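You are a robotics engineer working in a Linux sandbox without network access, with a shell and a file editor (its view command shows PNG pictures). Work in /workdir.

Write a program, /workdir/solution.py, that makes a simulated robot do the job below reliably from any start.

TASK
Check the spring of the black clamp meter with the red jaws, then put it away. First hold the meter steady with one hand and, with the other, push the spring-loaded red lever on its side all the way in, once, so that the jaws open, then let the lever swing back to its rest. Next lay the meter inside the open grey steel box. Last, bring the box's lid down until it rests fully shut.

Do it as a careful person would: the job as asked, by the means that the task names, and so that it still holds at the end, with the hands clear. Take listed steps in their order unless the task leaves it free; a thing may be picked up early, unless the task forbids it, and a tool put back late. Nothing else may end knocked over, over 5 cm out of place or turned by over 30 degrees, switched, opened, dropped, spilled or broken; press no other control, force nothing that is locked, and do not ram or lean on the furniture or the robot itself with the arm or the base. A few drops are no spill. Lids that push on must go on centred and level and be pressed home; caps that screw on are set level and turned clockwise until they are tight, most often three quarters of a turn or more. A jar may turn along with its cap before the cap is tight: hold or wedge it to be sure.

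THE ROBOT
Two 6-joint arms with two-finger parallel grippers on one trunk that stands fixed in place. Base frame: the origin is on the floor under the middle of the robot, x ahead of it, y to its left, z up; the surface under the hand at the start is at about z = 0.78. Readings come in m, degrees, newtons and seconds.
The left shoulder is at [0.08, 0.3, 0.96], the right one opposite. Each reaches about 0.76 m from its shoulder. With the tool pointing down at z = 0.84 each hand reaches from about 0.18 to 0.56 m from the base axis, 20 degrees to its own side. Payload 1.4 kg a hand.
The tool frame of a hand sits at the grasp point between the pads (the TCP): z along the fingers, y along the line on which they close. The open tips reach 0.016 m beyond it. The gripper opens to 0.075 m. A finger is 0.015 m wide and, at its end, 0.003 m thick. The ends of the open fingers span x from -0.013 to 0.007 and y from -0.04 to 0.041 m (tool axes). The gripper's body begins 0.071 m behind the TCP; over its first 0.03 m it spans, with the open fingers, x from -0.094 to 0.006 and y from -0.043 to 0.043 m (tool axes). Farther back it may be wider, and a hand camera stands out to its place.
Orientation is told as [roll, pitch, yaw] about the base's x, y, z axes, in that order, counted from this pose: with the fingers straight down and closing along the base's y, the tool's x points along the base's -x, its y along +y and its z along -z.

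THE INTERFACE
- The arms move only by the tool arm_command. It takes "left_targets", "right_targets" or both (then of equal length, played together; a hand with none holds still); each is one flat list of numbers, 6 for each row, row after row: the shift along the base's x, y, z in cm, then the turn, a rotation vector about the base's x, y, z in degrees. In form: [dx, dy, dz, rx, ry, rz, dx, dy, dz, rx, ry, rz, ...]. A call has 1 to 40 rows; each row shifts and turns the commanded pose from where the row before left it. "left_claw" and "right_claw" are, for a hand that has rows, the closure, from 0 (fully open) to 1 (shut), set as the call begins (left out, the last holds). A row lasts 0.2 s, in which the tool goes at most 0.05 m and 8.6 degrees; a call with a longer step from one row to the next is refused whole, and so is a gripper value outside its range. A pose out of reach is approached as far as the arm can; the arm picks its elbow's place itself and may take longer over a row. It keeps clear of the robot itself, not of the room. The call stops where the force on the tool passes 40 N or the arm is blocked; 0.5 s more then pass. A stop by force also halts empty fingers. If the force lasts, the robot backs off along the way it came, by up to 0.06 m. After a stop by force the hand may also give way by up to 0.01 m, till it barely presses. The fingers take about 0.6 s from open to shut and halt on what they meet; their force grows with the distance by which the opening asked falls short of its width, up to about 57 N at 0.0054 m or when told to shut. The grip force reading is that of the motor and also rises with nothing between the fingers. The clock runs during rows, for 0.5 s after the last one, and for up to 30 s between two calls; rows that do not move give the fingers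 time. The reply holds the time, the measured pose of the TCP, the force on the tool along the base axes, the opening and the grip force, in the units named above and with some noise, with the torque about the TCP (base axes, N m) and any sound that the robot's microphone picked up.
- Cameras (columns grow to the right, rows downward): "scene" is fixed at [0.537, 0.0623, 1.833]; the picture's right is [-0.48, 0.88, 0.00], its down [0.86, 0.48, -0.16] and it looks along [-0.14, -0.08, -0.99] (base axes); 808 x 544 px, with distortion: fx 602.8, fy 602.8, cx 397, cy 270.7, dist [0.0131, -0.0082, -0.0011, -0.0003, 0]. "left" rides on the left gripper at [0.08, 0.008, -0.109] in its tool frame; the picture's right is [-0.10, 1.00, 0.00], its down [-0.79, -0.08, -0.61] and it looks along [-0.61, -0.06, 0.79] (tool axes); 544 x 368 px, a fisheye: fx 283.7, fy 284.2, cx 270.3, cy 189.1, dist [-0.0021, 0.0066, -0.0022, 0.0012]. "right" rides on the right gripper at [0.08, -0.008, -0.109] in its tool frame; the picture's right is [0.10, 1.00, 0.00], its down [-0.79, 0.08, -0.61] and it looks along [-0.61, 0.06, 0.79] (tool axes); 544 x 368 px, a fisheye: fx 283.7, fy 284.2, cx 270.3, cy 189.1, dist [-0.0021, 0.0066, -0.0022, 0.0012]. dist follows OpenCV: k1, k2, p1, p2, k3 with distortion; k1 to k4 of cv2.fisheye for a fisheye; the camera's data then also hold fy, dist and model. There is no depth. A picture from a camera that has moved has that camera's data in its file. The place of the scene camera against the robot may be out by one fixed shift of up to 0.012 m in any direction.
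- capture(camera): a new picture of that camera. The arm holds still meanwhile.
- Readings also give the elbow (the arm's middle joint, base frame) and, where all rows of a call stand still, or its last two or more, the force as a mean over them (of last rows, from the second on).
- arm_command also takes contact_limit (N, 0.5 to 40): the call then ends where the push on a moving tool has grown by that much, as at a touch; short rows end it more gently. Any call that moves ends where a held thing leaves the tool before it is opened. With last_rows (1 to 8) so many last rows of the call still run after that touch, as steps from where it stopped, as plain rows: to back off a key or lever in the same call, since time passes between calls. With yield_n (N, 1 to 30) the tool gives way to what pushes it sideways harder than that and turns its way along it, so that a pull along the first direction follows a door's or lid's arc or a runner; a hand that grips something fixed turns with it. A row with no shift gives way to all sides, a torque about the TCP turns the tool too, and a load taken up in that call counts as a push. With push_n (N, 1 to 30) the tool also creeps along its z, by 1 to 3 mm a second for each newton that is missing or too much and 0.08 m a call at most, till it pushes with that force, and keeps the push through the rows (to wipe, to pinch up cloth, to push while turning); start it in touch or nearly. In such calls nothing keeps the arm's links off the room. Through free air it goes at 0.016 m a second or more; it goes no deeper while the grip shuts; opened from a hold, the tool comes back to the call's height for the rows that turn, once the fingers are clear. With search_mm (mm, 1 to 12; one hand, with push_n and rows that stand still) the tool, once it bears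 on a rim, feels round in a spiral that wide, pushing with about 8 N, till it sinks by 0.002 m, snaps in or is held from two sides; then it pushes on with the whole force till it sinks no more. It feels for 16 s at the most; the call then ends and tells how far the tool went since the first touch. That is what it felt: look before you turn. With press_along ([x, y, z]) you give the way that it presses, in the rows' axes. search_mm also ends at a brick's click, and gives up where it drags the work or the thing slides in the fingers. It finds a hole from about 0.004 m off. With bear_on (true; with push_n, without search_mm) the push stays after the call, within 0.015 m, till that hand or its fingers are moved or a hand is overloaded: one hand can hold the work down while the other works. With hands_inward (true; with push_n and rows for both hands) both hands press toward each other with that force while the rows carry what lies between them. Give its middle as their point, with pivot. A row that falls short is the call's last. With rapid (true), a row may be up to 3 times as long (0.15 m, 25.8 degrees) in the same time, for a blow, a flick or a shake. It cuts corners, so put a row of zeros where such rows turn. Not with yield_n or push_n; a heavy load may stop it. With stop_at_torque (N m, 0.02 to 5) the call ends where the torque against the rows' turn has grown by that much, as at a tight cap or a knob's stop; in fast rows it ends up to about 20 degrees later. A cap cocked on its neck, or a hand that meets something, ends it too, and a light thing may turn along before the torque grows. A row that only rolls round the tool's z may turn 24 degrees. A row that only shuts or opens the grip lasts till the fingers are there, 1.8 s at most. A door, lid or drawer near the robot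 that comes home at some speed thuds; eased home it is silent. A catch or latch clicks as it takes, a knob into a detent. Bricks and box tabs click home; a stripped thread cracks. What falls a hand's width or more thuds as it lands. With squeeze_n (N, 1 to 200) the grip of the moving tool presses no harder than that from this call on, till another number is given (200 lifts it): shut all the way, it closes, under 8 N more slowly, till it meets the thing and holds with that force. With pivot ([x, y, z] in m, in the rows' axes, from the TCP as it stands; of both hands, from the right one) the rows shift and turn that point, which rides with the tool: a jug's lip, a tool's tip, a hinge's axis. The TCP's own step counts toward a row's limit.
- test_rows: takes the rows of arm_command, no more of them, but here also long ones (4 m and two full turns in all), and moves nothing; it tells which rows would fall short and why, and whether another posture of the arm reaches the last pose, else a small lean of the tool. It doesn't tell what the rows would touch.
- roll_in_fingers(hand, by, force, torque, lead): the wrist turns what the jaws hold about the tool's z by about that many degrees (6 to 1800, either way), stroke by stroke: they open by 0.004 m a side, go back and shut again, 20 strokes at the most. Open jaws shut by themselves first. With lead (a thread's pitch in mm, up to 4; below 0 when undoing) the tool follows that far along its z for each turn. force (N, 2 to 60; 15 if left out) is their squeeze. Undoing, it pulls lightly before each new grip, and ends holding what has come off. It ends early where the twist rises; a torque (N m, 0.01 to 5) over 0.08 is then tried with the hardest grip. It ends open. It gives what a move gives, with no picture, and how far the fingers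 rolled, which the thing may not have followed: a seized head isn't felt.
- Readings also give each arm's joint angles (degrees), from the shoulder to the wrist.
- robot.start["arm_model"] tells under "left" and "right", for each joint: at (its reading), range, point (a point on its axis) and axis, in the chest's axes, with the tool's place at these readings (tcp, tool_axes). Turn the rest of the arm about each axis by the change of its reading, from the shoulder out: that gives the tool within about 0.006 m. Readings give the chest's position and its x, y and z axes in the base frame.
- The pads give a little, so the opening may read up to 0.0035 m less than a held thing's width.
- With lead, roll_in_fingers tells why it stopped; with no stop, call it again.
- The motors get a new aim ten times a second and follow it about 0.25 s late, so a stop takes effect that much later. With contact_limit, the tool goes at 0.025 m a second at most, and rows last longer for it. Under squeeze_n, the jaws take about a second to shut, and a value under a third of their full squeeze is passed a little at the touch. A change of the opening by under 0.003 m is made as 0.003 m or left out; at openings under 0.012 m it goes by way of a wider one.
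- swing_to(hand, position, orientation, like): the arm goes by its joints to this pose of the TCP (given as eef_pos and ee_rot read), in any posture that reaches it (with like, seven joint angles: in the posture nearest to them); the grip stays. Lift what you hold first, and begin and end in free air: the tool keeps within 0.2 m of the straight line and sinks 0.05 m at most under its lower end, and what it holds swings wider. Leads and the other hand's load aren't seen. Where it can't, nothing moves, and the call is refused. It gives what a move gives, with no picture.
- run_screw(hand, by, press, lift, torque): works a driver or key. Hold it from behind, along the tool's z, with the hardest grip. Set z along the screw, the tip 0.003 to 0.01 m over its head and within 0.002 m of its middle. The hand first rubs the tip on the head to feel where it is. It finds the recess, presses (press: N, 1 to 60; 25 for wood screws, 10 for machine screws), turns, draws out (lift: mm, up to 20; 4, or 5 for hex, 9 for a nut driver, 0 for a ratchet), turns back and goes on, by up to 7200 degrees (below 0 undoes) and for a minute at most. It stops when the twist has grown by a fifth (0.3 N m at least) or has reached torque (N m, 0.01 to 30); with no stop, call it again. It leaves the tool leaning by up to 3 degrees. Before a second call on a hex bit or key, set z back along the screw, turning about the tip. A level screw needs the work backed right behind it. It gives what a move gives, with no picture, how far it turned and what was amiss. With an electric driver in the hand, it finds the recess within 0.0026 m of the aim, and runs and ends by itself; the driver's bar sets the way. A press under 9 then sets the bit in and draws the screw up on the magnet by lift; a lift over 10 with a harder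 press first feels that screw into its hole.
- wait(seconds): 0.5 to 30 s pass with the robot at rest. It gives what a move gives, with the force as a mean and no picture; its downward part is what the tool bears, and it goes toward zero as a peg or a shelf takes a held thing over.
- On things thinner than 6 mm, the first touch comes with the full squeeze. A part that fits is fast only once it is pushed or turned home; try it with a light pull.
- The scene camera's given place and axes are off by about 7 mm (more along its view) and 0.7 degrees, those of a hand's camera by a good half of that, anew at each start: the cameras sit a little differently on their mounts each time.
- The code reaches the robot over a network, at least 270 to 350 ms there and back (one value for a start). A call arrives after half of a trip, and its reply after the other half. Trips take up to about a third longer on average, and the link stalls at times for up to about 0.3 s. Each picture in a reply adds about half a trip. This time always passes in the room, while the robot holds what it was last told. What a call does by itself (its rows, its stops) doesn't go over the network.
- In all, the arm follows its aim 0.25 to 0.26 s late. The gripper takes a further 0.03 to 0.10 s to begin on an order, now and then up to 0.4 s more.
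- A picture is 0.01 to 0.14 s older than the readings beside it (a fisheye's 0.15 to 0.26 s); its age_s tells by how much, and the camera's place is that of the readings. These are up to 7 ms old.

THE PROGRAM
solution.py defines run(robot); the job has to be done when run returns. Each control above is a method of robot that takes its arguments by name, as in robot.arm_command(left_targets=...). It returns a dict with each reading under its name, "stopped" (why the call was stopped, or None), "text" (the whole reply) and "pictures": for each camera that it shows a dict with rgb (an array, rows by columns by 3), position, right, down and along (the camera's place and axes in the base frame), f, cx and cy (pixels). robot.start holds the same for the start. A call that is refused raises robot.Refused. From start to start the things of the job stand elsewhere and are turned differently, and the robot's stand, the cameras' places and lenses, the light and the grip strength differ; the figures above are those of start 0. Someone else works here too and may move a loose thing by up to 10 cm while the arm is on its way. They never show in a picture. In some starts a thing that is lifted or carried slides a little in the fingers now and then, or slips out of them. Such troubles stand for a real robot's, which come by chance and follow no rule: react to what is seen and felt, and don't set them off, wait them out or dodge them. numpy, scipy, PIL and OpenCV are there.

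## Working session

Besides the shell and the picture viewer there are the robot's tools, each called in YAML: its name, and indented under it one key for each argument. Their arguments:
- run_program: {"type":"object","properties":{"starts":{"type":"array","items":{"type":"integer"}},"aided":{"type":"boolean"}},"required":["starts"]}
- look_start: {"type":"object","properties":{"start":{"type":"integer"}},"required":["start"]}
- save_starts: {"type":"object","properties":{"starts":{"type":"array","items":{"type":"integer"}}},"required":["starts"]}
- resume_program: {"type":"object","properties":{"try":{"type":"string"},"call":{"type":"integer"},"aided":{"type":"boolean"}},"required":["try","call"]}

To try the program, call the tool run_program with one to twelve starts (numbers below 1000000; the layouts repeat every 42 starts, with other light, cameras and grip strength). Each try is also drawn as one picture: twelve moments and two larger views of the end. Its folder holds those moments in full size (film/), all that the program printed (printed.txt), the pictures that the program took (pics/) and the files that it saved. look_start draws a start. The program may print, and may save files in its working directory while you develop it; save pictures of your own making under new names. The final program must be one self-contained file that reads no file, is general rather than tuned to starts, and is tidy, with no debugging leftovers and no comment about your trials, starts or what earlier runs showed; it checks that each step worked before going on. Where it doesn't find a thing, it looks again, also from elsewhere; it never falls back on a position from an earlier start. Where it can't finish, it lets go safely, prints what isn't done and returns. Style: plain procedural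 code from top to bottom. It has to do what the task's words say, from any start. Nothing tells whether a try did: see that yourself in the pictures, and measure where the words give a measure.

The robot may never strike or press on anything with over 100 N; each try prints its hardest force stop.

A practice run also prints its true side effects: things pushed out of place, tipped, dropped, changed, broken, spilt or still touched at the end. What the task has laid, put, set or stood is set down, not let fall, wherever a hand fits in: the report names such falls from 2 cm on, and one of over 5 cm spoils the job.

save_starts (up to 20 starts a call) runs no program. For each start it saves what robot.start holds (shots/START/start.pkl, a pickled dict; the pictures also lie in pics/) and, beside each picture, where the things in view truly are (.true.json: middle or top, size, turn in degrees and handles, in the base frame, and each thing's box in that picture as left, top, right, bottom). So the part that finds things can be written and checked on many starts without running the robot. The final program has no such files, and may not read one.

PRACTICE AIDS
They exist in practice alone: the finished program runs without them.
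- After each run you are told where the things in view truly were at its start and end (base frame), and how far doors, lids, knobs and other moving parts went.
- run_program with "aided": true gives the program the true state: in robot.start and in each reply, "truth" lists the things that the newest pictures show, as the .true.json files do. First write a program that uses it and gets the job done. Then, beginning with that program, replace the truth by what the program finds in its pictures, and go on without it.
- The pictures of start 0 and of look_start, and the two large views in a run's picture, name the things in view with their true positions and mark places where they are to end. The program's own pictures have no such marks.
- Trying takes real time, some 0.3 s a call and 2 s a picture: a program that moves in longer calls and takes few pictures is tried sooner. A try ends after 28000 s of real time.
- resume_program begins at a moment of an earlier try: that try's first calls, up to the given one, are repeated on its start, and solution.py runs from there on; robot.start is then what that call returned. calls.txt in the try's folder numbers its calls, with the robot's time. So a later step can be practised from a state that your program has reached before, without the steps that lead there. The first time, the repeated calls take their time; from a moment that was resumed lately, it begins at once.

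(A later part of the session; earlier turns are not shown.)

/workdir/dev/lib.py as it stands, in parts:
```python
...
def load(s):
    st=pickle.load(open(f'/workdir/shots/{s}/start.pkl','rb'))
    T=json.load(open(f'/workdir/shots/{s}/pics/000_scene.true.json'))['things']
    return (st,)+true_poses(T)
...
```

```bash
cd /workdir/dev; cat parts/40_vision.py parts/50_clearance.py
```

```text
# ---------------------------------------------------------------- vision

FAR = 5.0


def make_view(picture, camera, robot_balls):
    """A picture with its camera's pose, its colour maps and, for each pixel, how far off the robot shows in it."""
    view = dict(picture, camera=camera)
    rgb = cv2.GaussianBlur(picture["rgb"].astype(np.float32), (0, 0), 0.7)
    light = rgb.mean(2)
    reach = np.full(light.shape, FAR, np.float32)
    balls = place_balls(inverse(camera), robot_balls)
    balls = balls[balls[:, 2] > 0.02, None]
    across, turn = unit(np.cross(balls[..., :3], (0.6, 0.8, 0))), np.linspace(0, 2 * np.pi, 13)[:-1, None]
    rings = np.cos(turn) * across + np.sin(turn) * np.cross(unit(balls[..., :3]), across)
    rings, distances = project(view, balls[..., :3] + balls[..., 3:] * rings), np.linalg.norm(balls[:, 0, :3], axis=1)
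    for k in np.argsort(-distances):
        cv2.fillConvexPoly(reach, np.round(rings[k]).astype(np.int32), float(distances[k]))
    reach[:2], reach[-2:], reach[:, :2], reach[:, -2:] = 0, 0, 0, 0
    r, g, b = np.moveaxis(np.log(cv2.GaussianBlur(rgb, (0, 0), 0.6) + 6), 2, 0)
    warm, hue = r - b, r + b - 2 * g
    wood = (reach == FAR) & (light > 60) & (light < 235) & (warm > 0.14) & (warm < 0.65) & (abs(hue + 0.14) < 0.16)
    level, warmth, tint = 130.0, 0.38, -0.13
    if wood.mean() > 0.02:
        level, warmth, tint = np.percentile(light[wood], 65), np.percentile(warm[wood], 60), np.median(hue[wood])
    off_steel = np.hypot(warm - warmth + 0.32, 0.5 * (hue - tint - 0.11))
    view["reach"], view["wood"] = reach, wood.astype(np.float32)
    view["maps"] = np.stack([np.clip((r - g - (warmth + tint) / 2 - 0.1) / 0.7, 0, 1),
                             np.clip(light / level, 0, 1.5),
                             np.clip(1.6 - 1.6 * light / level, 0, 1.6),
                             np.clip(1.15 - off_steel / 0.25, 0, 1)], -1).astype(np.float32)
    return view


def project(view, points):
    """Pixels of points in the camera's frame."""
    k, (x, y, z) = view["dist"], np.moveaxis(points, -1, 0)
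    if view["model"] == "fisheye":
        r = np.hypot(x, y) + 1e-12
        t = np.arctan2(r, z)
        t2 = np.minimum(t * t, 2.5)
        s = t * (1 + t2 * (k[0] + t2 * (k[1] + t2 * (k[2] + t2 * k[3])))) / r
        u, v = x * s, y * s
    else:
        x, y = x / np.maximum(z, 0.01), y / np.maximum(z, 0.01)
        r2 = np.minimum(x * x + y * y, 2.0)
        s = 1 + r2 * (k[0] + r2 * (k[1] + r2 * k[4]))
        u = x * s + 2 * k[2] * x * y + k[3] * (r2 + 2 * x * x)
        v = y * s + k[2] * (r2 + 2 * y * y) + 2 * k[3] * x * y
    return np.stack([u * view["f"] + view["cx"], v * view["fy"] + view["cy"]], -1)


def sample(image, pixels):
    return cv2.remap(image, pixels.astype(np.float32), None, cv2.INTER_LINEAR)


def shows(view, pixels, distance=FAR - 1):
    """Whether the pixels are in the picture and clear of the robot up to that distance."""
    return cv2.remap(view["reach"], pixels.astype(np.float32), None, cv2.INTER_NEAREST) > distance


def crosses(origin, rays, low, high):
    """Where rays from the origin enter a block, in lengths of each ray; infinite where they miss it."""
    rays = np.where(abs(rays) < 1e-9, 1e-9, rays)
    a, b = (np.array(low) - origin) / rays, (np.array(high) - origin) / rays
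    enter, leave = np.minimum(a, b).max(-1), np.maximum(a, b).min(-1)
    return np.where((enter < leave) & (leave > 0), enter, np.inf)


def outline(view, model, T, angle):
    """The model's visible edges: points in its frame, which move, colours, normals in the picture, free distance.

    A dark or grey edge does not show against the robot either.
    """
    edges = np.vstack([model["edges"]] * 2)
    sign = np.repeat([1, -1], len(model["edges"]))[:, None]
    moves, colour, seen = edges[:, 14] > 0, edges[:, 13].astype(int), inverse(view["camera"]) @ T
    eyes = inverse(seen)[:3, 3], inverse(seen @ hinged(model, angle))[:3, 3]
    outward = sign * unit(np.cross(edges[:, 3:6], edges[:, :3] - np.where(moves[:, None], eyes[1], eyes[0])))
    points = edges[:, :3] + edges[:, 12:13] * outward
    keep = (np.sum(outward * edges[:, 6:9], 1) >= 0) & (np.sum(outward * edges[:, 9:12], 1) >= 0)
    beside = posed(model, points + 0.0015 * outward, moves, angle)
    for low, high, block_moves in model["blocks"]:
        local = place(hinged(model, -angle * block_moves), beside) - eyes[block_moves]
        entry = crosses(eyes[block_moves], local, np.add(low, 0.001), np.subtract(high, 0.001))
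        keep &= np.where(colour == STEEL, np.isinf(entry) | (moves == block_moves), entry > 1)
    inside, ahead = (place(seen, posed(model, p, moves, angle)) for p in (points, points + 0.001 * edges[:, 3:6]))
    pixels = project(view, inside)
    normals = unit(project(view, ahead) - pixels)[:, ::-1] * [1, -1]
    normals *= np.sign(np.sum(normals * (project(view, place(seen, beside)) - pixels), 1))[:, None]
    distance = np.where(colour < DARK, np.linalg.norm(inside, axis=1), FAR - 1)
    keep &= (inside[:, 2] > 0.02) & shows(view, pixels[None], distance)[0]
    return points[keep], moves[keep], colour[keep], normals[keep], distance[keep]


def posed(model, points, moves, angle):
    return np.where(moves[:, None], place(hinged(model, angle), points), points)


def find_edges(view, pixels, normals, colour, distance, span):
    """How far along its normal each edge lies in the picture, and how clear it is (0 to 1)."""
    steps = np.arange(-span - 2, span + 2.1, 0.5)
    across = pixels[:, None] + steps[:, None] * normals[:, None]
    sideways = normals[:, None, ::-1] * [1, -1]
    values = sum(sample(view["maps"], across + k * sideways) for k in (-1.2, 0, 1.2)) / 3
    values, free = values[np.arange(len(pixels)), :, colour], shows(view, across, distance[:, None])
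    drop = (values[:, :-6] - values[:, 6:]) * (free[:, :-6] & free[:, 6:])
    steps, rows = steps[3:-3], np.arange(len(pixels))
    peak = (drop[:, 1:-1] >= drop[:, :-2]) & (drop[:, 1:-1] > drop[:, 2:])
    best = 1 + np.argmax(peak * drop[:, 1:-1] * np.exp(-0.5 * (steps[1:-1] / span) ** 2), 1)
    before, top, after = (drop[rows, best + k] for k in (-1, 0, 1))
    exact = np.clip((before - after) / np.minimum(2 * (before - 2 * top + after), -1e-6), -1, 1)
    return steps[best] + 0.5 * exact, np.clip((top - 0.08) / 0.22, 0, 1) * peak[rows, best - 1]


def moved(guess, x):
    """The guess's pose and hinge angle, changed by seven numbers that count in its spreads."""
    x = np.moveaxis(x * guess["spread"], -1, 0)
    change = guess["pivot"] @ shift(*x[:3]) @ spin(*x[3:6]) @ inverse(guess["pivot"])
    return change @ guess["pose"], guess["angle"] + x[6]


def fit(view, model, guess, x, spans):
    """Moves the model until its outline lies on the picture's edges, searching ever nearer to it."""
    def pixels_at(x):
        T, angle = moved(guess, x)
        return project(view, place(inverse(view["camera"]) @ T, posed(model, points, moves, angle)))

    match, moves = np.zeros(0), np.zeros(0, bool)
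    for span in spans:
        points, moves, colour, normals, distance = outline(view, model, *moved(guess, x))
        if len(points) < 12:
            match = np.zeros(len(points))
            break
        pixels = pixels_at(x)
        offset, clear = find_edges(view, pixels, normals, colour, distance, span)
        J = np.stack([np.sum((pixels_at(x + 0.01 * e) - pixels) * normals, 1) / 0.01 for e in np.eye(7)], 1)
        step, noise = np.zeros(7), 1.5 + span / 2
        for scale in (1, 0.6, 0.4, 0.3, 0.3):
            weight = clear / (1 + ((offset - J @ step) / (scale * span)) ** 2) ** 2 / noise ** 2
            step = np.linalg.solve(J.T @ (weight[:, None] * J) + np.eye(7), J.T @ (weight * offset) - x)
        x, match = x + step, clear * (abs(offset - J @ step) < 1.5)
    T, angle = moved(guess, x)
    return {"pose": T, "angle": angle, "points": len(match), "match": match.sum() / max(len(match), 1),
            "moving": match[moves].sum(), "score": match.sum() - 0.3 * len(match) - x @ x}


def locate(view, model, T, angle, spread, pivot=None, span=10):
    """The best fit of the model near the pose T and the hinge angle.

    spread tells how far they may be out: x, y, z and three turns in the pivot's frame, and the hinge angle.
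    """
    guess = {"pose": T, "angle": angle, "spread": np.array(spread), "pivot": T if pivot is None else pivot}
    trials = np.random.default_rng(0).normal(0, 1.2, (3000, 7)) * [1, 1, 1, 1, 1, 1, 0]
    trials[0] = 0
    points, moves, colour, normals, distance = outline(view, model, T, angle)
    best = []
    if len(points) >= 12:
        pixels = project(view, place(inverse(view["camera"]) @ moved(guess, trials)[0], posed(model, points, moves, angle)))
        maps, each = cv2.GaussianBlur(view["maps"], (0, 0), span / 3), np.arange(len(points))
        inside, outside = (sample(maps, pixels + k * span * normals)[:, each, colour] for k in (-0.5, 0.5))
        best = np.argsort(-np.sum(np.clip(inside - outside, -0.1, 0.4) * shows(view, pixels, distance), 1))[:3]
    spans = [s for s in (12, 8, 5, 3, 2, 2) if s <= span]
    return max((fit(view, model, guess, trials[k], spans) for k in [0, *best]), key=lambda found: found["score"])


def top_view(view, T, half, cell):
    """The colour maps laid on the x-y plane of T, and where that plane can be seen."""
    x, y = np.meshgrid(*(cell * np.arange(-round(h / cell), round(h / cell) + 1) for h in half))
    points = place(inverse(view["camera"]) @ T, vector(x, y, 0))
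    pixels = project(view, points)
    return sample(view["maps"], pixels), shows(view, pixels) & (points[..., 2] > 0.02), x, y


def best_matches(maps, patterns, x, y, T):
    """The poses on the plane of T at which the patterns, each given with its yaw, score highest; no two alike."""
    hits, poses = [], []
    for yaw, pattern in patterns:
        score = sum(cv2.filter2D(m.astype(np.float32), -1, p.astype(np.float32), borderType=cv2.BORDER_CONSTANT)
                    for m, p in zip(maps, pattern))
        for _ in range(2):
            at = np.unravel_index(np.argmax(score), score.shape)
            hits.append((score[at], x[at], y[at], yaw))
            score[np.hypot(x - x[at], y - y[at]) < 0.06] = -np.inf
    for _, u, v, yaw in sorted(hits, reverse=True):
        found = T @ shift(u, v, 0) @ spin(0, 0, yaw)
        if len(poses) < 6 and not any(near(found, other, 0.04, 25) for other in poses):
            poses.append(found)
    return poses


def meter_pattern(yaw, cell):
    """What the meter looks like from above: weights for the red map and for the dark one."""
    x, y = np.meshgrid(*[cell * np.arange(-round(0.105 / cell), round(0.105 / cell) + 1)] * 2)
    p = place(spin(0, 0, -yaw), vector(x, y, 0))[..., :2]
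    body, dial = (np.max(np.maximum(np.array(low[:2]) - p, p - high[:2]), -1) for low, high in (METER_BODY, METER_DIAL))
    rods = METER["edges"][METER["edges"][:, 13] == RED, :2]
    rod = np.linalg.norm(p[..., None, :] - rods, axis=-1).min(-1)
    around = (np.minimum(body, rod - 0.005) < 0.014) & (body > 0.004) & (rod > 0.009)
    red, black, white = (rod < 0.0055) & (body > 0), (body < 0) & (dial > 0.002), dial < -0.002
    return (1.5 * red / red.sum() - around / around.sum() - black / black.sum(),
            black / black.sum() - 0.5 * white / white.sum() - 0.5 * around / around.sum())


def search_meter(view, T, half, yaws):
    """Looks for the meter on the plane of T, within half a window's width and length of it."""
    cell = 0.003
    maps, seen, x, y = top_view(view, T @ shift(0, 0, 0.008), np.add(half, 0.09), cell)
    dark = np.clip(2.5 * maps[..., DARK] - 1.9, 0, 1)
    patterns = ((yaw, meter_pattern(yaw, cell)) for yaw in yaws)
    return best_matches([maps[..., RED] * seen, (dark - 0.4) * seen], patterns, x, y, T)


def box_pattern(view, T, yaw, angle, cell):
    """The box's silhouette on the plane of T, as the camera would see it there, with a rim round it."""
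    n = round(0.3 / cell)
    eye, shape = (inverse(T) @ view["camera"])[:3, 3], np.zeros((2 * n + 1, 2 * n + 1), np.uint8)
    for low, high, moves in BOX["blocks"]:
        at = shift(0, 0, TABLE - T[2, 3]) @ spin(0, 0, yaw) @ hinged(BOX, angle * moves)
        rays = place(at, vector(*grid(*zip(np.maximum(low, (-1, -1, 0.045)), high)))) - eye
        flat = eye[:2] - rays[:, :2] * eye[2] / rays[:, 2:]
        cv2.fillConvexPoly(shape, cv2.convexHull(np.round(flat / cell + n).astype(np.int32)), 1)
    rim = cv2.dilate(shape, np.ones((7, 7), np.uint8)) - shape
    return [(shape - 1.0 * rim) * cell ** 2 / 0.042]


def search_box(view, T, half, angle):
    cell = 0.005
    T = levelled(T, TABLE + 0.05)
    maps, seen, x, y = top_view(view, T, np.add(half, 0.22), cell)
    steel = maps[..., STEEL] * np.clip(5 * maps[..., BRIGHT] - 1.25, 0, 1) * (maps[..., BRIGHT] < 1.45)
    dim = maps[..., STEEL] * (maps[..., BRIGHT] < 0.45)
    patterns = ((yaw, box_pattern(view, T, yaw, angle, cell)) for yaw in range(0, 360, 5))
    found = best_matches([np.maximum(2 * steel - 1, 0.8 * dim - 1) * seen], patterns, x, y, T)
    return [levelled(T, TABLE) for T in found]


# ---------------------------------------------------------------- keeping clear
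# What the program knows of the bench: the poses of the meter and the box, the lid's angle, the bench's near edge.

world = {"meter": None, "box": None, "lid": LID_OPEN, "edge": 0.33, "from_above": set()}

METER_BALLS = np.array([(x, y, 0, 0.015) for x in np.linspace(-0.0735, 0.0145, 5) for y in (-0.0155, 0.0155)]
                       + [(x, side * y, 0, 0.007) for x, y, _ in JAW[1:] for side in (-1, 1)]
                       + [(*point, LEVER_RADIUS) for point in LEVER[1:]])
LID_HANDLE = (-0.05, -0.008, 0.078), (0.05, 0.008, 0.099)


def room_blocks():
    """Blocks (pose, low corner, high corner) for the robot's plate and the things along the back of the bench."""
    back = shift(world["edge"], 0, TABLE)
    return [(np.eye(4), (-0.2, -0.42, 0.5), (0.13, 0.42, 0.88)), (back, (0.345, -0.7, 0), (1, -0.2, 0.06)),
            (back, (0.4, 0.2, 0), (1, 0.8, 0.12)), (back, (0.44, -1, 0), (1, 1, 0.25))]


def wall_blocks():
    (x, y, z), inner = BOX_BASE[1], np.subtract(BOX_BASE[1], 0.004)
    return [(world["box"] @ spin(0, 0, turn), low, (x, y, z))
            for turn in (0, 180) for low in ((inner[0], -y, 0), (-x, inner[1], 0))]


def lid_blocks(angle):
    return [(world["box"] @ hinged(BOX, angle), *block) for block in (BOX_LID, LID_HANDLE)]


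def box_blocks():
    return [(world["box"], *BOX_BASE)] + lid_blocks(world["lid"])


def meter_blocks():
    return [(world["meter"], *METER_BODY), (world["meter"], (-0.015, -0.048, -0.015), (0.087, 0.032, 0.006))]


def clearance(balls, blocks):
    """The least distance from each set of balls to the blocks."""
    balls = balls.astype(np.float32)
    least = np.full(balls.shape[:-1], 1, np.float32)
    for T, low, high in blocks:
        into = inverse(T @ shift(*np.add(low, high) / 2)).astype(np.float32)
        x, y, z = (abs(balls[..., :3] @ into[k, :3] + into[k, 3]) - np.float32(high[k] - low[k]) / 2 for k in range(3))
        outside = np.sqrt(np.maximum(x, 0) ** 2 + np.maximum(y, 0) ** 2 + np.maximum(z, 0) ** 2)
        least = np.minimum(least, outside + np.minimum(np.maximum(np.maximum(x, y), z), 0))
    return (least - balls[..., 3]).min(-1)


def between(a, b):
    """The least distance between two sets of balls."""
    a, b = a.astype(np.float32), b.astype(np.float32)
    squares = (np.sum(a[..., :3] ** 2, -1)[..., None] + np.sum(b[..., :3] ** 2, -1)[..., None, :]
               - 2 * a[..., :3] @ np.swapaxes(b[..., :3], -1, -2))
    return (np.sqrt(np.maximum(squares, 0)) - a[..., 3:] - b[..., None, :, 3]).min((-1, -2))


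def lowest(balls):
    return (balls[..., 2] - balls[..., 3]).min(-1)


def want(value, least, enough):
    """A cost: none from enough on, growing to 1 at least, and infinite short of that."""
    short = (enough - value) / (enough - least)
    return np.where(short > 1, np.inf, np.maximum(short, 0) ** 2)


def reach_cost(hand, T, tool_balls, blocks, least=0.012, enough=0.05):
    """How badly each pose of the tool suits the arm's joints and the room round it."""
    q = joints_for(hand, T)
    cost = want(np.minimum(joint_room(q + [0, 0, 4, 0, 0, 0]), q[..., 2] - JOINT_LOW[2] + 3), 3, 15)
    good = np.isfinite(cost)
    cost[good] += 2 * want(clearance(body_balls(hand, q[good], tool_balls), blocks), least, enough)
    return cost


def route(hand, start, goal, tool_balls, blocks, other_arm, low):
    """Poses of the tool on a free way from start to goal, or None. With low it stays near the bench."""
    def cost_of(q):
        balls = body_balls(hand, q, tool_balls)
        gap = np.minimum(clearance(balls, blocks), lowest(balls) - TABLE + 0.012)
        gap = np.minimum(gap, between(balls[..., ::2, :], other_arm) - 0.005)
        least = np.minimum(0.012, gap[..., [0, -1]].min(-1, keepdims=True) - 0.003)
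        steps = np.linalg.norm(np.diff(balls[..., [0, -4, -9], :3], axis=-3), axis=-1).mean(-1)
        steps += 0.001 * abs(np.diff(q[..., 5]))
        weight = 1 + 6 * want(gap, least, 0.055) + low * 25 * (lowest(balls) - TABLE)
        return np.sum((steps + 1e-6) * weight[..., 1:], -1)

    def joined(knots, n):
        s = np.linspace(0, 1, n, endpoint=False)[:, None]
        legs = [knots[..., k, None, :] * (1 - s) + knots[..., k + 1, None, :] * s for k in range(3)]
        return np.concatenate(legs + [knots[..., 3:, :]], -2)

    ends, chance = joints_for(hand, np.array([start, goal])), np.random.default_rng(0)
    for n, width in ((120, 0.08), (400, 0.16)):
        along, turned = np.sort(chance.uniform(-0.15, 1.15, (2, n, 2)), -1).clip(0, 1)[..., None]
        detour = chance.normal(0, 1, (n, 2, 3)) * np.linspace(0, width, n)[:, None, None]
        detour[..., 2] = abs(detour[..., 2]) * (0.4 if low else 1.5)
        vias = arm_at(hand, ends[0] + turned * (ends[1] - ends[0]))[0]
        vias[..., :3, 3] = start[:3, 3] + along * (goal[:3, 3] - start[:3, 3]) + detour
        knots = np.insert(np.tile(ends, (n, 1, 1)), [1, 1], joints_for(hand, vias).clip(JOINT_LOW + 4, JOINT_HIGH - 4), 1)
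        fine = joined(knots[np.argsort(cost_of(joined(knots, 8)))[:12]], 40)
        cost = cost_of(fine)
        if np.isfinite(cost.min()):
            poses = arm_at(hand, fine[cost.argmin()])[0]
            return list(poses)
    return None
```

```bash
cd /workdir/dev; cat parts/60_meter_plans.py parts/70_robot.py parts/80_task.py
```

```text
# ---------------------------------------------------------------- planning the work on the meter
# Grips and pushes are poses of the tool in the meter's frame.

HELD_GAP = 0.057
HOVER = 0.06


def grip_at(turn, pitch, front):
    """Fingers round the meter's body, their tips just off the bench, behind the lever by as much as front tells."""
    T = spin(0, 0, turn) @ DOWN @ spin(0, pitch, 0)
    balls = place_balls(T, finger_balls(OPEN))
    balls[:, 2] -= lowest(balls)
    low = balls[balls[:, 2] < 0.022]
    return shift(front - (low[:, 0] + low[:, 3]).max(), 0, -0.0095 - lowest(place_balls(T, finger_balls(OPEN)))) @ T


def push_at(turn, lean, pitch):
    """Shut fingers that lean away from the meter and hold the end of the lever all the way in."""
    T = spin(lean, 0, 0) @ spin(0, pitch, 0) @ spin(0, 0, turn) @ DOWN
    balls = place_balls(T, finger_balls(0))
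    rise = -0.0105 - lowest(balls)
    low = balls[balls[:, 2] + rise < 0.004]
    return shift(-0.002 - (low[:, 0] + low[:, 3]).max(), -0.032 - (low[:, 1] + low[:, 3]).max(), rise) @ T


GRIPS = [(grip_at(turn, pitch, front), (pitch / 40) ** 2 + 5 * (-0.032 - front))
         for turn, pitches, fronts in ((180, (-30, -15, 0, 15, 30), (-0.032, -0.05)), (0, (-30, -15, 0, 15), (-0.032,)))
         for pitch in pitches for front in fronts]
PUSHES = [(push_at(turn, lean, pitch), ((lean - 22) / 18) ** 2 + (pitch / 50) ** 2)
          for turn in (180, 0) for lean in (15, 25, 35, 45) for pitch in (-15, 0, 15, 30)]
PUSH_START, PUSH_HOVER = shift(0, -0.028, 0), shift(0, -0.055, 0.05)


def grip_costs(places):
    """The cost of each grip (last index) with each hand (first index) on the meter at each of its places."""
    blocks, T = wall_blocks() + lid_blocks(world["lid"]) + room_blocks(), places[:, None] @ np.array([grip for grip, _ in GRIPS])
    return np.array([np.maximum(*(reach_cost(hand, shift(0, 0, up) @ T, hand_balls(OPEN), blocks) for up in (0, HOVER)))
                     + [cost for _, cost in GRIPS] for hand in SIDE])


def check_costs(places, grips):
    """For each place of the meter: the cost of the best way to hold it and push its lever there, and that way."""
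    holds, pushes = (np.array([T for T, _ in ways]) for ways in (GRIPS, PUSHES))
    gaps = between(place_balls(holds, hand_balls(HELD_GAP))[:, None], place_balls(pushes, hand_balls(0)))
    pair = 2 * want(gaps, 0.01, 0.03) + [cost for _, cost in PUSHES]
    usable, blocks = np.isfinite(pair).any(0), box_blocks() + room_blocks()
    total = np.full((len(places), 2) + pair.shape, np.inf)
    for k, holder in enumerate(SIDE):
        held = np.isfinite(grips[k]).any(1)
        push = np.maximum.reduce(list(reach_cost(OTHER[holder], places[held, None] @ stage @ pushes[usable], hand_balls(gap), blocks)
                            for stage, gap in ((np.eye(4), 0), (PUSH_START, 0), (PUSH_HOVER, OPEN))))
        total[np.ix_(held, [k], range(len(holds)), usable)] = (grips[k, held, :, None] + pair[:, usable] + push[:, None])[:, None]
    hands, hold, push = np.unravel_index(total.reshape(len(places), -1).argmin(1), total.shape[1:])
    cost = total[np.arange(len(places)), hands, hold, push]
    for k, holder in enumerate(SIDE):
        i = np.isfinite(cost) & (hands == k)
        arms = [body_balls(hand, joints_for(hand, places[i] @ T), hand_balls(gap))
                for hand, T, gap in ((holder, holds[hold[i]], HELD_GAP), (OTHER[holder], pushes[push[i]], 0))]
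        cost[i] += want(np.minimum(between(arms[0][:, -14:], arms[1]), between(arms[0], arms[1][:, -14:])), 0.015, 0.05)
    return cost, [(list(SIDE)[k], holds[g], pushes[p]) for k, g, p in zip(hands, hold, push)]


def bench_places():
    """Places for the meter on the free bench, and what speaks against each."""
    x, y, yaw = grid(world["edge"] + np.arange(0.04, 0.23, 0.02), np.arange(-0.3, 0.31, 0.025), range(0, 360, 15))
    places = shift(x, y, METER_Z) @ spin(0, 0, yaw)
    balls = place_balls(places, METER_BALLS)
    cost = (want(clearance(balls, box_blocks() + room_blocks()), 0.025, 0.06)
            + want(balls[:, :10, 0].min(1) - world["edge"], 0.02, 0.045))
    return places[np.isfinite(cost)], cost[np.isfinite(cost)]


def box_places():
    """Places for the meter in the box, and the cost of each grip with each hand there."""
    x, y, yaw, turn, roll = grid(np.arange(-0.03, 0.031, 0.015), np.arange(-0.03, 0.031, 0.015),
                                 np.arange(-30, 31, 10), (0, 180), (-16, -8, 0, 8, 16))
    places = (world["box"] @ shift(x, y, 0.019 + 0.022 * np.sin(np.radians(abs(roll))))
              @ spin(0, 0, yaw + turn) @ spin(roll, 0, 0))
    cost = 2 * want(clearance(place_balls(places, METER_BALLS), wall_blocks()), 0.008, 0.025) + (roll / 10) ** 2
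    places, cost = places[np.isfinite(cost)], cost[np.isfinite(cost)]
    blocks, T = wall_blocks() + lid_blocks(world["lid"]) + room_blocks(), places[:, None] @ np.array([g for g, _ in GRIPS])
    grips = [np.max([reach_cost(hand, shift(0, 0, up) @ T, hand_balls(OPEN), blocks, 0.007, 0.03)
                     for up in (0, 0.07)], 0) + [c for _, c in GRIPS] for hand in SIDE]
    return places, np.array(grips) + cost[:, None]


def carry_costs(grips, ends):
    """The cost from each place on, if the meter is carried away from it and set down at one of the ends."""
    return 1.5 + (grips + ends.min(1, keepdims=True)).min((0, 2))


def next_step(checked):
    """The next thing to do with the meter: ("check", holder, grip, push) or ("carry", hand, grip, place, boxed)."""
    places, wary = bench_places()
    places, wary = np.concatenate([world["meter"][None], places]), np.r_[0, wary]
    grips = grip_costs(places)
    inside, ends = box_places()
    onward = carry_costs(grips, ends)
    for _ in range(2):
        onward = np.minimum(onward, carry_costs(grips, grips + (wary + onward)[:, None]))
    if not checked:
        check, ways = check_costs(places, grips)
        onward = stay = 2 * check + np.minimum(onward, 20)
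        for _ in range(2):
            onward = np.minimum(onward, carry_costs(grips, grips + (wary + onward)[:, None]))
        if np.isfinite(stay[0]) and stay[0] <= onward[0] + 1:
            return ("check", *ways[0], stay[0])
        inside, ends = inside[:0], ends[:, :0]
    way = 0.5 * np.linalg.norm(places[1:, :2, 3] - places[0, :2, 3], axis=1)
    total = grips[:, :1] + np.concatenate([ends, (grips + (wary + onward)[:, None])[:, 1:] + way[:, None]], 1)
    if np.isinf(total.min()):
        return None
    k, i, g = np.unravel_index(total.argmin(), total.shape)
    return "carry", list(SIDE)[k], GRIPS[g][0], np.concatenate([inside, places[1:]])[i], i < len(inside), total.min()


# ---------------------------------------------------------------- moving
# The true tool lies a little off its reading. Each hand keeps the height and the turn that its camera last showed.

link = {"robot": None, "reading": None, "scene_shift": np.eye(4)}
hands = {hand: {"rise": 0.0, "twist": np.zeros(3), "lead": np.zeros(6), "mount": None, "mount_match": 0.0,
                "load": None} for hand in SIDE}
# Friction keeps each joint this many degrees behind its aim, so the aim is set ahead by as much.
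JOINT_LAG = np.array([0.2, 0.7, 0.5, 0.3, 0.3, 0.2])
PARK = np.array([-55.0, 0, 112, 48, 90, 0])


class Setback(Exception):
    """A step did not work; the hands let go and the job is taken up again from what is seen."""


def reading(hand, name):
    return link["reading"][f"{hand}_{name}"]


def read_tool(hand):
    turn = Rotation.from_euler("xyz", reading(hand, "ee_rot"), degrees=True).as_matrix()
    return pose(turn, reading(hand, "eef_pos")) @ DOWN


def tool(hand):
    return shift(0, 0, hands[hand]["rise"]) @ read_tool(hand) @ spin(*hands[hand]["twist"])


def as_read(hand, T):
    """The reading at which the tool is truly at T. The turn is made good only as far as the joints allow."""
    options = shift(0, 0, -hands[hand]["rise"]) @ T @ spin(*np.outer(-hands[hand]["twist"], np.linspace(1, 0, 5)))
    room = joint_room(joints_for(hand, options) + [0, 0, 4, 0, 0, 0])
    return options[np.argmax(np.minimum(room, 0))]


def arm_now(hand):
    return body_balls(hand, np.delete(reading(hand, "joint angles"), 2), hand_balls(reading(hand, "finger_gap")))


def command(hand, rows, **options):
    link["reading"] = link["robot"].arm_command(**{f"{hand}_targets": [float(v) for v in np.ravel(rows)]}, **options)
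    return link["reading"]["stopped"]


def follow(hand, poses, step=0.03, **options):
    """Moves the tool through the poses, at an even pace. Gives the reason if the robot stopped on the way."""
    way = [read_tool(hand)]
    for T in poses:
        way += list(line(way[-1], as_read(hand, T), step / 4, 1.5))
    effort = np.cumsum([0] + [max(np.divide(apart(A, B), (step, 6))) for A, B in zip(way, way[1:])])
    marks = np.linspace(0, effort[-1], 2 + int(effort[-1]))[1:-1]
    q = joints_for(hand, np.array([way[k] for k in [0, *np.searchsorted(effort, marks), -1]]))
    lead = [hands[hand]["lead"]]
    for change in np.diff(q, axis=0):
        lead.append(np.clip(lead[-1] + 5 * change, -JOINT_LAG, JOINT_LAG))
    hands[hand]["lead"], way = lead[-1], arm_at(hand, q + lead)[0]
    rows = np.c_[100 * np.diff(way[:, :3, 3], axis=0), spin_of(way[1:] @ inverse(way[:-1]))]
    for first in range(0, len(rows), 40):
        stopped = command(hand, rows[first:first + 40], **options)
        if stopped:
            hands[hand]["lead"] = np.zeros(6)
            return stopped
    return None


def move(hand, T, step=0.03, within=0.002):
    """Moves the tool straight to T and takes up the lag of the soft joints."""
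    for _ in range(3):
        if near(read_tool(hand), as_read(hand, T), within, 500 * within):
            return
        stopped = follow(hand, [T], step)
        if stopped:
            raise Setback(f"the {hand} hand was stopped ({stopped})")


def travel(hand, T, within=0.003):
    """Moves the tool to T round all that is in the way."""
    load = hands[hand]["load"]
    balls, blocks = hand_balls(reading(hand, "finger_gap")), room_blocks()
    if world["box"] is not None:
        blocks += box_blocks()
    if load is not None:
        balls = np.vstack([balls, place_balls(load, METER_BALLS)])
    elif world["meter"] is not None:
        blocks += meter_blocks()
    way = route(hand, tool(hand), T, balls, blocks, arm_now(OTHER[hand])[::2], load is not None)
    if way is None:
        raise Setback(f"the {hand} hand has no free way")
    stopped = follow(hand, way, 0.035 if load is None else 0.025)
    if stopped:
        raise Setback(f"the {hand} hand was stopped ({stopped})")
    move(hand, T, within=within)


def set_fingers(hand, closure):
    if abs(reading(hand, "finger_gap") - OPEN * (1 - closure)) > 0.002:
        command(hand, np.zeros(6), **{f"{hand}_claw": closure})


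def park(hand):
    T = arm_at(hand, PARK)[0]
    if not near(tool(hand), T, 0.05, 20):
        travel(hand, T, within=0.04)


# ---------------------------------------------------------------- looking

MODELS = {"meter": METER, "box": BOX}


def given_camera(picture):
    axes = np.array([picture["right"], picture["down"], picture["along"]]).T
    return pose(Rotation.from_matrix(axes).as_matrix(), picture["position"])


def find_mount(hand, picture):
    """Works out from the outline of the open fingers where the hand's camera truly sits."""
    if hands[hand]["mount_match"] < 0.9 and reading(hand, "finger_gap") > 0.07:
        view = make_view(picture, given_camera(picture), np.zeros((0, 4)))
        found = locate(view, fingers_model(reading(hand, "finger_gap")), read_tool(hand), 0,
                       (0.003, 0.003, 0.006, 0.2, 0.2, 0.2, 0.1), view["camera"], span=8)
        if found["match"] >= hands[hand]["mount_match"]:
            hands[hand].update(mount=inverse(found["pose"]) @ view["camera"], mount_match=found["match"])


def look(camera):
    picture = link["robot"].capture(camera=camera)["pictures"][camera]
    balls = [arm_now(hand) + [0, 0, 0, 0.012 if camera == "scene" else 0.004] for hand in SIDE if hand != camera]
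    if camera == "scene":
        return make_view(picture, link["scene_shift"] @ given_camera(picture), np.vstack(balls))
    find_mount(camera, picture)
    own = np.vstack([finger_balls(reading(camera, "finger_gap")), PALM_BALLS]) + [0, 0, 0, 0.002]
    return make_view(picture, tool(camera) @ hands[camera]["mount"], np.vstack(balls + [place_balls(tool(camera), own)]))


def best_of(fits):
    return max(fits, key=lambda found: found["score"])


def in_box(T):
    return bool(np.all(abs((inverse(world["box"]) @ T)[:2, 3]) < BOX_BASE[1][:2]))


def resting(name, T):
    """The pose put level at the height at which the thing rests there."""
    if name == "box":
        return levelled(T, TABLE)
    return levelled(T, METER_Z + 0.004 * (world["box"] is not None and in_box(T)))


def survey(names=("box", "meter")):
    """Looks from above. Gives the names of the things that were seen; the others stay where they were last seen."""
    view, seen = look("scene"), []
    for name in names:
        def fit_at(T):
            return locate(view, MODELS[name], resting(name, T), world["lid"] * (name == "box"),
                          (0.01, 0.01, 0.004, 1, 1, 5, 0.1), span=8)

        fits = [] if world[name] is None else [fit_at(world[name])]
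        if not fits or fits[0]["match"] < 0.75:
            middle, half = shift(0.48, 0, METER_Z), (0.24, 0.46)
            fits += map(fit_at, search_box(view, middle, half, world["lid"]) if name == "box"
                        else search_meter(view, middle, half, range(0, 360, 8)))
        found = best_of(fits)
        if found["match"] > 0.6 and found["points"] > 80:
            world[name] = resting(name, found["pose"])
            world["from_above"].add(name)
            seen.append(name)
    return seen


def adopt(hand, name, T):
    """Takes over what the hand's camera saw of a resting thing: where it is, and how the hand lies off its reading."""
    old, new = world[name], resting(name, T)
    same = near(old, new, 0.04, 8)
    level = levelled(old if same else new, old[2, 3])
    true_tool = level @ inverse(T) @ tool(hand)
    world[name] = shift(*(tool(hand) - true_tool)[:2, 3], 0) @ level
    hands[hand].update(rise=(true_tool - read_tool(hand))[2, 3], twist=spin_of(inverse(read_tool(hand)) @ true_tool))
    if name in world["from_above"]:
        world["from_above"].remove(name)
        if same:
            change = shift(*(world[name] - old)[:2, 3], 0)
            link["scene_shift"] = change @ link["scene_shift"]
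            world.update({other: change @ world[other] for other in world["from_above"]})
    return same


def spot_meter(hand):
    """Looks at the resting meter with the hand's camera. Tells whether it lies about where it was thought to be."""
    view = look(hand)

    def fit_at(T):
        return locate(view, METER, T, 0, (0.008, 0.008, 0.006, 3, 3, 4, 0.1), shift(*tool(hand)[:3, 3]), span=12)

    found = fit_at(world["meter"])
    if found["match"] < 0.75:
        found = best_of([found, *map(fit_at, search_meter(view, world["meter"], (0.13, 0.13), range(0, 360, 8)))])
    if found["match"] < 0.6 or found["points"] < 60:
        raise Setback(f"the {hand} hand does not see the meter")
    return adopt(hand, "meter", found["pose"])


def check_load(hand, view):
    """Measures how the meter lies in the fingers."""
    if not 0.05 < reading(hand, "finger_gap") < 0.061:
        raise Setback("the meter is not between the fingers")
    found = locate(view, METER, tool(hand) @ hands[hand]["load"], 0, (0.006, 0.002, 0.005, 1.5, 6, 1.5, 0.1), tool(hand), span=12)
    if found["match"] > 0.5:
        hands[hand]["load"] = inverse(tool(hand)) @ found["pose"]


# ---------------------------------------------------------------- the job


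def take(hand, grip):
    """Shuts the hand's fingers on the meter where it lies."""
    set_fingers(hand, 0)
    travel(hand, shift(0, 0, HOVER) @ world["meter"] @ grip, within=0.01)
    for up in (HOVER, 0.032):
        if not spot_meter(hand):
            raise Setback("the meter has been moved")
        move(hand, shift(0, 0, max(up - 0.028, 0.032)) @ world["meter"] @ grip)
    follow(hand, [world["meter"] @ grip], 0.008, contact_limit=20)
    spot_meter(hand)
    if not near(tool(hand), world["meter"] @ grip, 0.014, 10):
        raise Setback("the fingers did not get round the meter")
    move(hand, world["meter"] @ grip)
    set_fingers(hand, 1)
    hands[hand]["load"] = inverse(tool(hand)) @ world["meter"]
    check_load(hand, look(hand))


def release(hand, up):
    if hands[hand]["load"] is not None:
        world["meter"] = resting("meter", tool(hand) @ hands[hand]["load"])
        hands[hand]["load"] = None
    set_fingers(hand, 0)
    follow(hand, [shift(0, 0, up) @ tool(hand)], 0.02)


def carry(hand, grip, target):
    take(hand, grip)
    move(hand, shift(0, 0, 0.025) @ tool(hand), 0.012, within=0.01)
    travel(hand, shift(0, 0, 0.025) @ target @ inverse(hands[hand]["load"]))
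    check_load(hand, look(hand))
    follow(hand, [shift(0, 0, -0.004) @ target @ inverse(hands[hand]["load"])], 0.005, contact_limit=15)
    release(hand, HOVER)
```

```bash
cd /workdir/dev; cat debug.py exp4.py lib.py show.py build.py t11.py
```

```text
# ================= development only
import pickle,warnings,time
warnings.simplefilter('ignore')
np.set_printoptions(precision=1,suppress=True,linewidth=200)
LOG=[]
def _err(A,B): return np.round(np.r_[(A[:3,3]-B[:3,3])*1000,spin_of(A@inverse(B))],1)
TRUTH={}
def _truth(r):
    for t in r.get('truth',[]):
        if t['name']=='clamp meter': TRUTH['meter']=shift(*t['centre'])@spin(0,0,t['yaw'])
        if t['name']=='cash box' and 'centre' in t: TRUTH['box']=shift(*t['centre'][:2],TABLE)@spin(0,0,t['yaw'])
        if t['name']=='cash box lid': TRUTH['lid']=t['now']
        if t['name']=='clamp meter jaw lever': TRUTH['lever']=t['now']
class Spy:
    def __init__(s,robot): s.r=robot;s.start=robot.start;s.Refused=robot.Refused;s.n=0;_truth(robot.start)
    def __getattr__(s,name):
        def f(**kw):
            r=getattr(s.r,name)(**kw);s.n+=1;_truth(r)
            LOG.append({'n':s.n,'name':name,'kw':kw,'reply':r,'reading':link['reading'],'world':pickle.dumps(world),'hands':pickle.dumps(hands),'shift':link['scene_shift'],'truth':dict(TRUTH)})
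            extra=[l for l in r['text'].split('\n') if l and not any(l.startswith(k) for k in ('t:','left_','right_','chest','left joints','right joints','pic','['))]
            if name=='capture':
                if VERBOSE>1: print(s.n,'cap',kw['camera'],'lever',TRUTH.get('lever'),'lid',TRUTH.get('lid'))
            else:
                h='left' if 'left_targets' in kw else 'right'
                if VERBOSE>1 or r['stopped'] or any('heard' in l for l in extra):
                    print(s.n,'t%.0f'%r['t'],h[0],len(kw.get(h+'_targets',[]))//6,r['stopped'],np.array(r[h+'_eef_pos'])*1000,'F',np.array(r[h+'_force']),'gap %.1f'%(1000*r[h+'_finger_gap']),' '.join(extra)[:150])
            return r
        return f
VERBOSE=2
_adopt=adopt
def adopt(hand,name,T):
    same=_adopt(hand,name,T)
    print('  adopt',hand,name,same,'rise %.1f'%(1000*hands[hand]['rise']),'twist',hands[hand]['twist'],'mount %.2f'%hands[hand]['mount_match'],'err',_err(world[name],TRUTH[name])[[0,1,5]] if name in TRUTH else '')
    return same
_locate=locate
LAST=[]
def locate(view,model,*a,**k):
    f=_locate(view,model,*a,**k)
    if LOG: LOG[-1].setdefault('fits',[]).append(('meter' if model is METER else 'box' if model is BOX else 'fingers',view['camera'],f))
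    if VERBOSE>1 and view['model']=='fisheye' and (model is METER or model is BOX): print('  fit','meter' if model is METER else 'box','%.2f'%f['match'],f['points'],'angle %.1f'%f['angle'],'moving %d'%f['moving'])
    return f
_run=run
def run(robot):
    try: _run(Spy(robot))
    finally: pickle.dump(LOG,open('log.pkl','wb'))
def run(robot):
    link.update(robot=robot,reading=robot.start)
    for hand in SIDE: find_mount(hand,robot.start['pictures'][hand])
    link['reading']=robot.arm_command(left_targets=[0,0,3,0,0,0]*4,right_targets=[0,0,3,0,0,0]*4)
    world['edge']=0.28
    survey()
    for hand in SIDE: park(hand)
    print(survey(),_err(world['meter'],TRUTH['meter']),_err(world['box'],TRUTH['box']))
    for _ in range(3):
        step=next_step(False);print(step[0],step[1],step[-1])
        if step[0]=='check': break
        carry(*step[1:4]);park(step[1]);survey()
    _,holder,grip,push,_=step;pusher=OTHER[holder]
    take(holder,grip)
    travel(pusher,world['meter']@PUSH_HOVER@push,within=0.01)
    spot_meter(pusher)
    set_fingers(pusher,1)
    move(pusher,world['meter']@shift(0,0,0.015)@PUSH_START@push)
    spot_meter(pusher)
    move(pusher,world['meter']@PUSH_START@push)
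    spot_meter(pusher)
    move(pusher,world['meter']@PUSH_START@push)
    look('scene')
    d=world['meter'][:3,1]*100
    for s in (0.012,0.005,0.005,0.005,0.003,0.003,0.003):
        n=int(np.ceil(s/0.003))
        command(pusher,[np.r_[d*s/n,0,0,0]]*n+[np.zeros(6)]*3)
        print('  pusher in meter',_err(inverse(world['meter'])@tool(pusher),push),'holder',_err(inverse(world['meter'])@tool(holder),grip),reading(holder,'force'))
        for h in (pusher,holder):
            v=look(h)
            best_of([locate(v,METER,world['meter'],a,(0.003,0.003,0.003,1,1,2,5),shift(*tool(h)[:3,3]),span=8) for a in (6,18)])
    look('scene')
    move(pusher,world['meter']@PUSH_START@push,0.008,within=0.004)
    spot_meter(pusher)
    move(pusher,world['meter']@PUSH_HOVER@push,within=0.01)
    park(pusher)
    release(holder,HOVER)
    look('scene')
import glob,os,pickle,json,warnings,time
warnings.simplefilter('ignore')
for f in sorted(glob.glob('/workdir/dev/parts/*.py')): exec(compile(open(f).read(),f,'exec'))
np.set_printoptions(precision=4,suppress=True,linewidth=170)
STARTS=sorted(int(d) for d in os.listdir('/workdir/shots') if os.path.exists(f'/workdir/shots/{d}/start.pkl'))
def load(s):
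    st=pickle.load(open(f'/workdir/shots/{s}/start.pkl','rb'))
    T=json.load(open(f'/workdir/shots/{s}/pics/000_scene.true.json'))['things']
    return (st,)+true_poses(T)
def true_poses(T):
    m=[t for t in T if t['name']=='clamp meter'];b=[t for t in T if t['name']=='cash box' and 'centre' in t]
    return (shift(*m[0]['centre'])@spin(0,0,m[0]['yaw']) if m else None),(shift(*b[0]['centre'][:2],TABLE)@spin(0,0,b[0]['yaw']) if b else None)
def d_tool(r,h): return pose(Rotation.from_euler('xyz',r[h+'_ee_rot'],degrees=True).as_matrix(),r[h+'_eef_pos'])@DOWN
def d_cam(p): return pose(Rotation.from_matrix(np.array([p['right'],p['down'],p['along']]).T).as_matrix(),p['position'])
def d_view(r,pic,cam,cov=True):
    B=[]
    for h in SIDE:
        q=np.delete(r[h+'_joint angles'],2);g=r[h+'_finger_gap']
        if h==cam:
            if cov: B.append(place_balls(d_tool(r,h),np.vstack([finger_balls(g),PALM_BALLS]))+[0,0,0,0.004])
        else: B.append(body_balls(h,q,hand_balls(g))+[0,0,0,0.012])
    return make_view(pic,d_cam(pic),np.vstack(B))
def draw(view,items,sc=1,mask=True):
    im=view['rgb'][:,:,::-1].copy()
    if mask: im[view['reach']<FAR]=im[view['reach']<FAR]*0.7+np.array([60,0,0])
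    im=cv2.resize(im,None,fx=sc,fy=sc,interpolation=cv2.INTER_CUBIC)
    for model,T,a,col in items:
        p,mv,c,n,_=outline(view,model,T,a)
        for u,v in project(view,place(inverse(view['camera'])@T,posed(model,p,mv,a))):
            cv2.circle(im,(int((u+.5)*sc*8-4),int((v+.5)*sc*8-4)),8,col,-1,cv2.LINE_AA,3)
    return im
def sheet(ims,cols,path='/workdir/view/c1.png'):
    ims=list(ims)
    while len(ims)%cols: ims.append(np.zeros_like(ims[0]))
    cv2.imwrite(path,np.vstack([np.hstack(ims[i:i+cols]) for i in range(0,len(ims),cols)]))
def err(A,B): return np.round(np.r_[(A[:3,3]-B[:3,3])*1000,spin_of(A@inverse(B))],1)
def d_mount(r,pic,h):
    v=make_view(pic,d_cam(pic),np.zeros((0,4)));tool=d_tool(r,h);m=fingers_model(r[h+'_finger_gap'])
    g=locate(v,m,tool,0,(.003,.003,.006,.2,.2,.2,.1),v['camera'],8)
    return inverse(g['pose'])@v['camera'],g['match']
def d_hview(r,pic,h,mount):
    B=[]
    for k in SIDE:
        q=np.delete(r[k+'_joint angles'],2);g=r[k+'_finger_gap']
        if k==h: B.append(place_balls(d_tool(r,k),np.vstack([finger_balls(g),PALM_BALLS]))+[0,0,0,0.002])
        else: B.append(body_balls(k,q,hand_balls(g))+[0,0,0,0.012])
    return make_view(pic,d_tool(r,h)@mount,np.vstack(B))
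"""show.py run [n n n...] : captures of a run with best fits"""
from lib import *
import sys
def get(run):
    d=glob.glob(f'/workdir/runs/{run}*')[0]
    return pickle.load(open(d+'/log.pkl','rb'))
def restore(e):
    world.clear();world.update(pickle.loads(e['world']));hands.update(pickle.loads(e['hands']));link['reading']=e['reading'];link['scene_shift']=e['shift']
    class R:
        def capture(s,camera): return e['reply']
    link['robot']=R()
    return look(e['kw']['camera'])
if __name__=='__main__':
    L=get(sys.argv[1]);ns=[int(a) for a in sys.argv[2:]];ims=[]
    for e in L:
        if e['name']!='capture' or (ns and e['n'] not in ns): continue
        v=restore(e);items=[];txt=''
        for name in ('meter','box'):
            F=[f for f in e.get('fits',[]) if f[0]==name]
            if F:
                _,v['camera'],f=max(F,key=lambda f:f[2]['score']);items.append((MODELS[name],f['pose'],f['angle'],(0,255,0) if name=='meter' else (0,255,255)));txt+=' %s %.2f/%d'%(name,f['match'],f['points'])
        im=draw(v,items,1,os.environ.get('MASK','0')=='1')
        if im.shape[0]!=368: im=cv2.resize(im,(544,368),interpolation=cv2.INTER_AREA)
        cv2.putText(im,'%d %s'%(e['n'],e['kw']['camera'])+txt,(5,360),0,0.55,(255,255,0),1,cv2.LINE_AA);ims.append(im)
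    sheet(ims,min(len(ims),4 if len(ims)>9 else 3))
import glob,sys
src=''.join(open(f).read() for f in sorted(glob.glob('/workdir/dev/parts/*.py')))
for f in sys.argv[1:]: src+='\n'+open('/workdir/dev/'+f).read()
open('/workdir/solution.py','w').write(src.rstrip()+'\n')
compile(src,'solution.py','exec')
from lib import *
import sys
def edge_of(s):
    T=json.load(open(f'/workdir/shots/{s}/pics/000_left.true.json'))['things']+json.load(open(f'/workdir/shots/{s}/pics/000_right.true.json'))['things']+json.load(open(f'/workdir/shots/{s}/pics/000_scene.true.json'))['things']
    c=[t['centre'][0] for t in T if t['name']=='wooden bit case']
    return c[0]-0.48 if c else 0.33
def gname(G): return [i for i,(g,_) in enumerate(GRIPS) if np.allclose(g,G)][0]
def pname(G): return [i for i,(g,_) in enumerate(PUSHES) if np.allclose(g,G)][0]
if __name__=='__main__':
  for s in [int(a) for a in sys.argv[1:]] or STARTS:
    st,M,B=load(s)
    if M is None: print(s,'no meter');continue
    world.update(meter=M,box=B,edge=edge_of(s));checked=False;out=[];t=time.time()
    for n in range(7):
        step=next_step(checked)
        if step is None: out.append('NONE');break
        if step[0]=='check':
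            checked=True;out.append('check %s g%d p%d %.1f'%(step[1][0],gname(step[2]),pname(step[3]),step[-1]))
        else:
            world['meter']=P=step[3]
            if step[4]: P=inverse(B)@P
            out.append('%s g%d %s(%.2f %.2f %d %d) %.1f'%(step[1][0],gname(step[2]),'BOX' if step[4] else '',P[0,3],P[1,3],yaw_of(P),tilt_of(P),step[-1]))
            if step[4]: break
    print(s,'e%.2f M(%.2f %.2f %d) B(%.2f %.2f %d)'%(world['edge'],M[0,3],M[1,3],yaw_of(M),B[0,3],B[1,3],yaw_of(B)),' | '.join(out),'%.0fs'%(time.time()-t),flush=True)
```

View /workdir/start0/pics/000_scene.png

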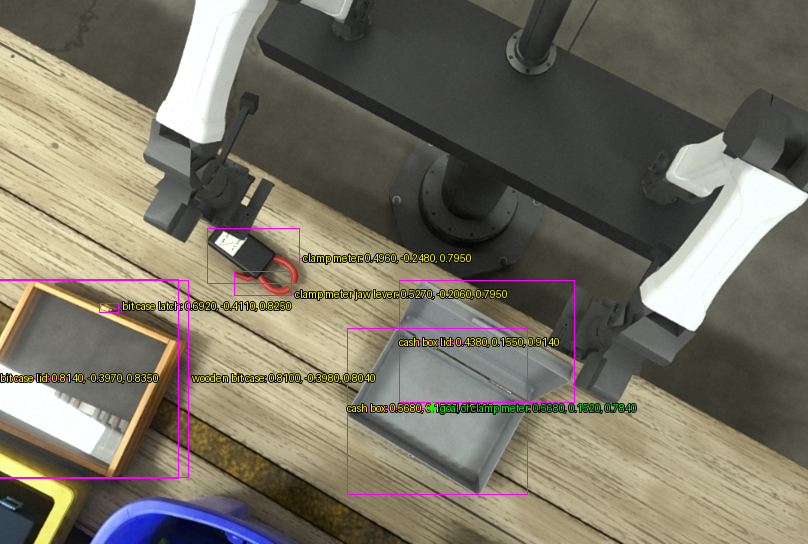

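```bash
cd /workdir; ls runs runs/006*; cat shots/0/pics/000_scene.true.json | python -c "
import json,sys
for t in json.load(sys.stdin)['things']: print(t)"
```

```text
runs:
003_start0
004_start10
005_start2
006_start10
007_start11
007_start3

runs/006_start10:
calls.txt
film
film.png
log.pkl
pics
printed.txt
solution.py
{'name': 'clamp meter', 'centre': [0.496, -0.248, 0.795], 'size': [0.175, 0.065, 0.03], 'yaw': 83.0, 'tilt': 0, 'foot_top_z': [0.78, 0.81], 'box': [207, 228, 299, 283]}
{'name': 'clamp meter jaw lever', 'centre': [0.527, -0.206, 0.795], 'handles': [[0.539, -0.259, 0.795]], 'moves': 'turns', 'axis': [0.0, 0.0, -1.0], 'pivot': [0.521, -0.226, 0.795], 'now': -0.0, 'shut_open': [0.0, 24.0], 'box': [234, 271, 291, 295]}
{'name': 'cash box', 'top': [0.568, 0.152, 0.784], 'size': [0.229, 0.147], 'yaw': 89.0}
{'name': 'cash box lid', 'centre': [0.438, 0.155, 0.914], 'handles': [[0.431, 0.155, 1.0]], 'moves': 'turns', 'axis': [-0.02, -1.0, 0.0], 'pivot': [0.482, 0.154, 0.834], 'now': 105.0, 'shut_open': [0.0, 105.0], 'box': [399, 280, 574, 402]}
{'name': 'cash box', 'centre': [0.568, 0.152, 0.806], 'size': [0.25, 0.168, 0.053], 'yaw': 89.0, 'tilt': 0, 'foot_top_z': [0.78, 0.833], 'box': [347, 328, 527, 494]}
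{'name': 'bit case latch', 'centre': [0.692, -0.411, 0.825], 'handles': [[0.688, -0.412, 0.818]], 'moves': 'turns', 'axis': [-0.11, 0.99, 0.0], 'pivot': [0.692, -0.411, 0.834], 'now': -0.0, 'shut_open': [0.0, 100.0], 'box': [99, 303, 118, 312]}
{'name': 'bit case lid', 'centre': [0.814, -0.397, 0.835], 'handles': [[0.703, -0.46, 0.834]], 'moves': 'turns', 'axis': [-0.11, 0.99, 0.0], 'pivot': [0.932, -0.384, 0.828], 'now': -0.0, 'shut_open': [0.0, 100.0], 'box': [-18, 279, 178, 478]}
{'name': 'wooden bit case', 'centre': [0.81, -0.398, 0.804], 'size': [0.27, 0.242, 0.048], 'yaw': -83.0, 'tilt': 0, 'foot_top_z': [0.78, 0.828], 'box': [-18, 280, 188, 477]}
```

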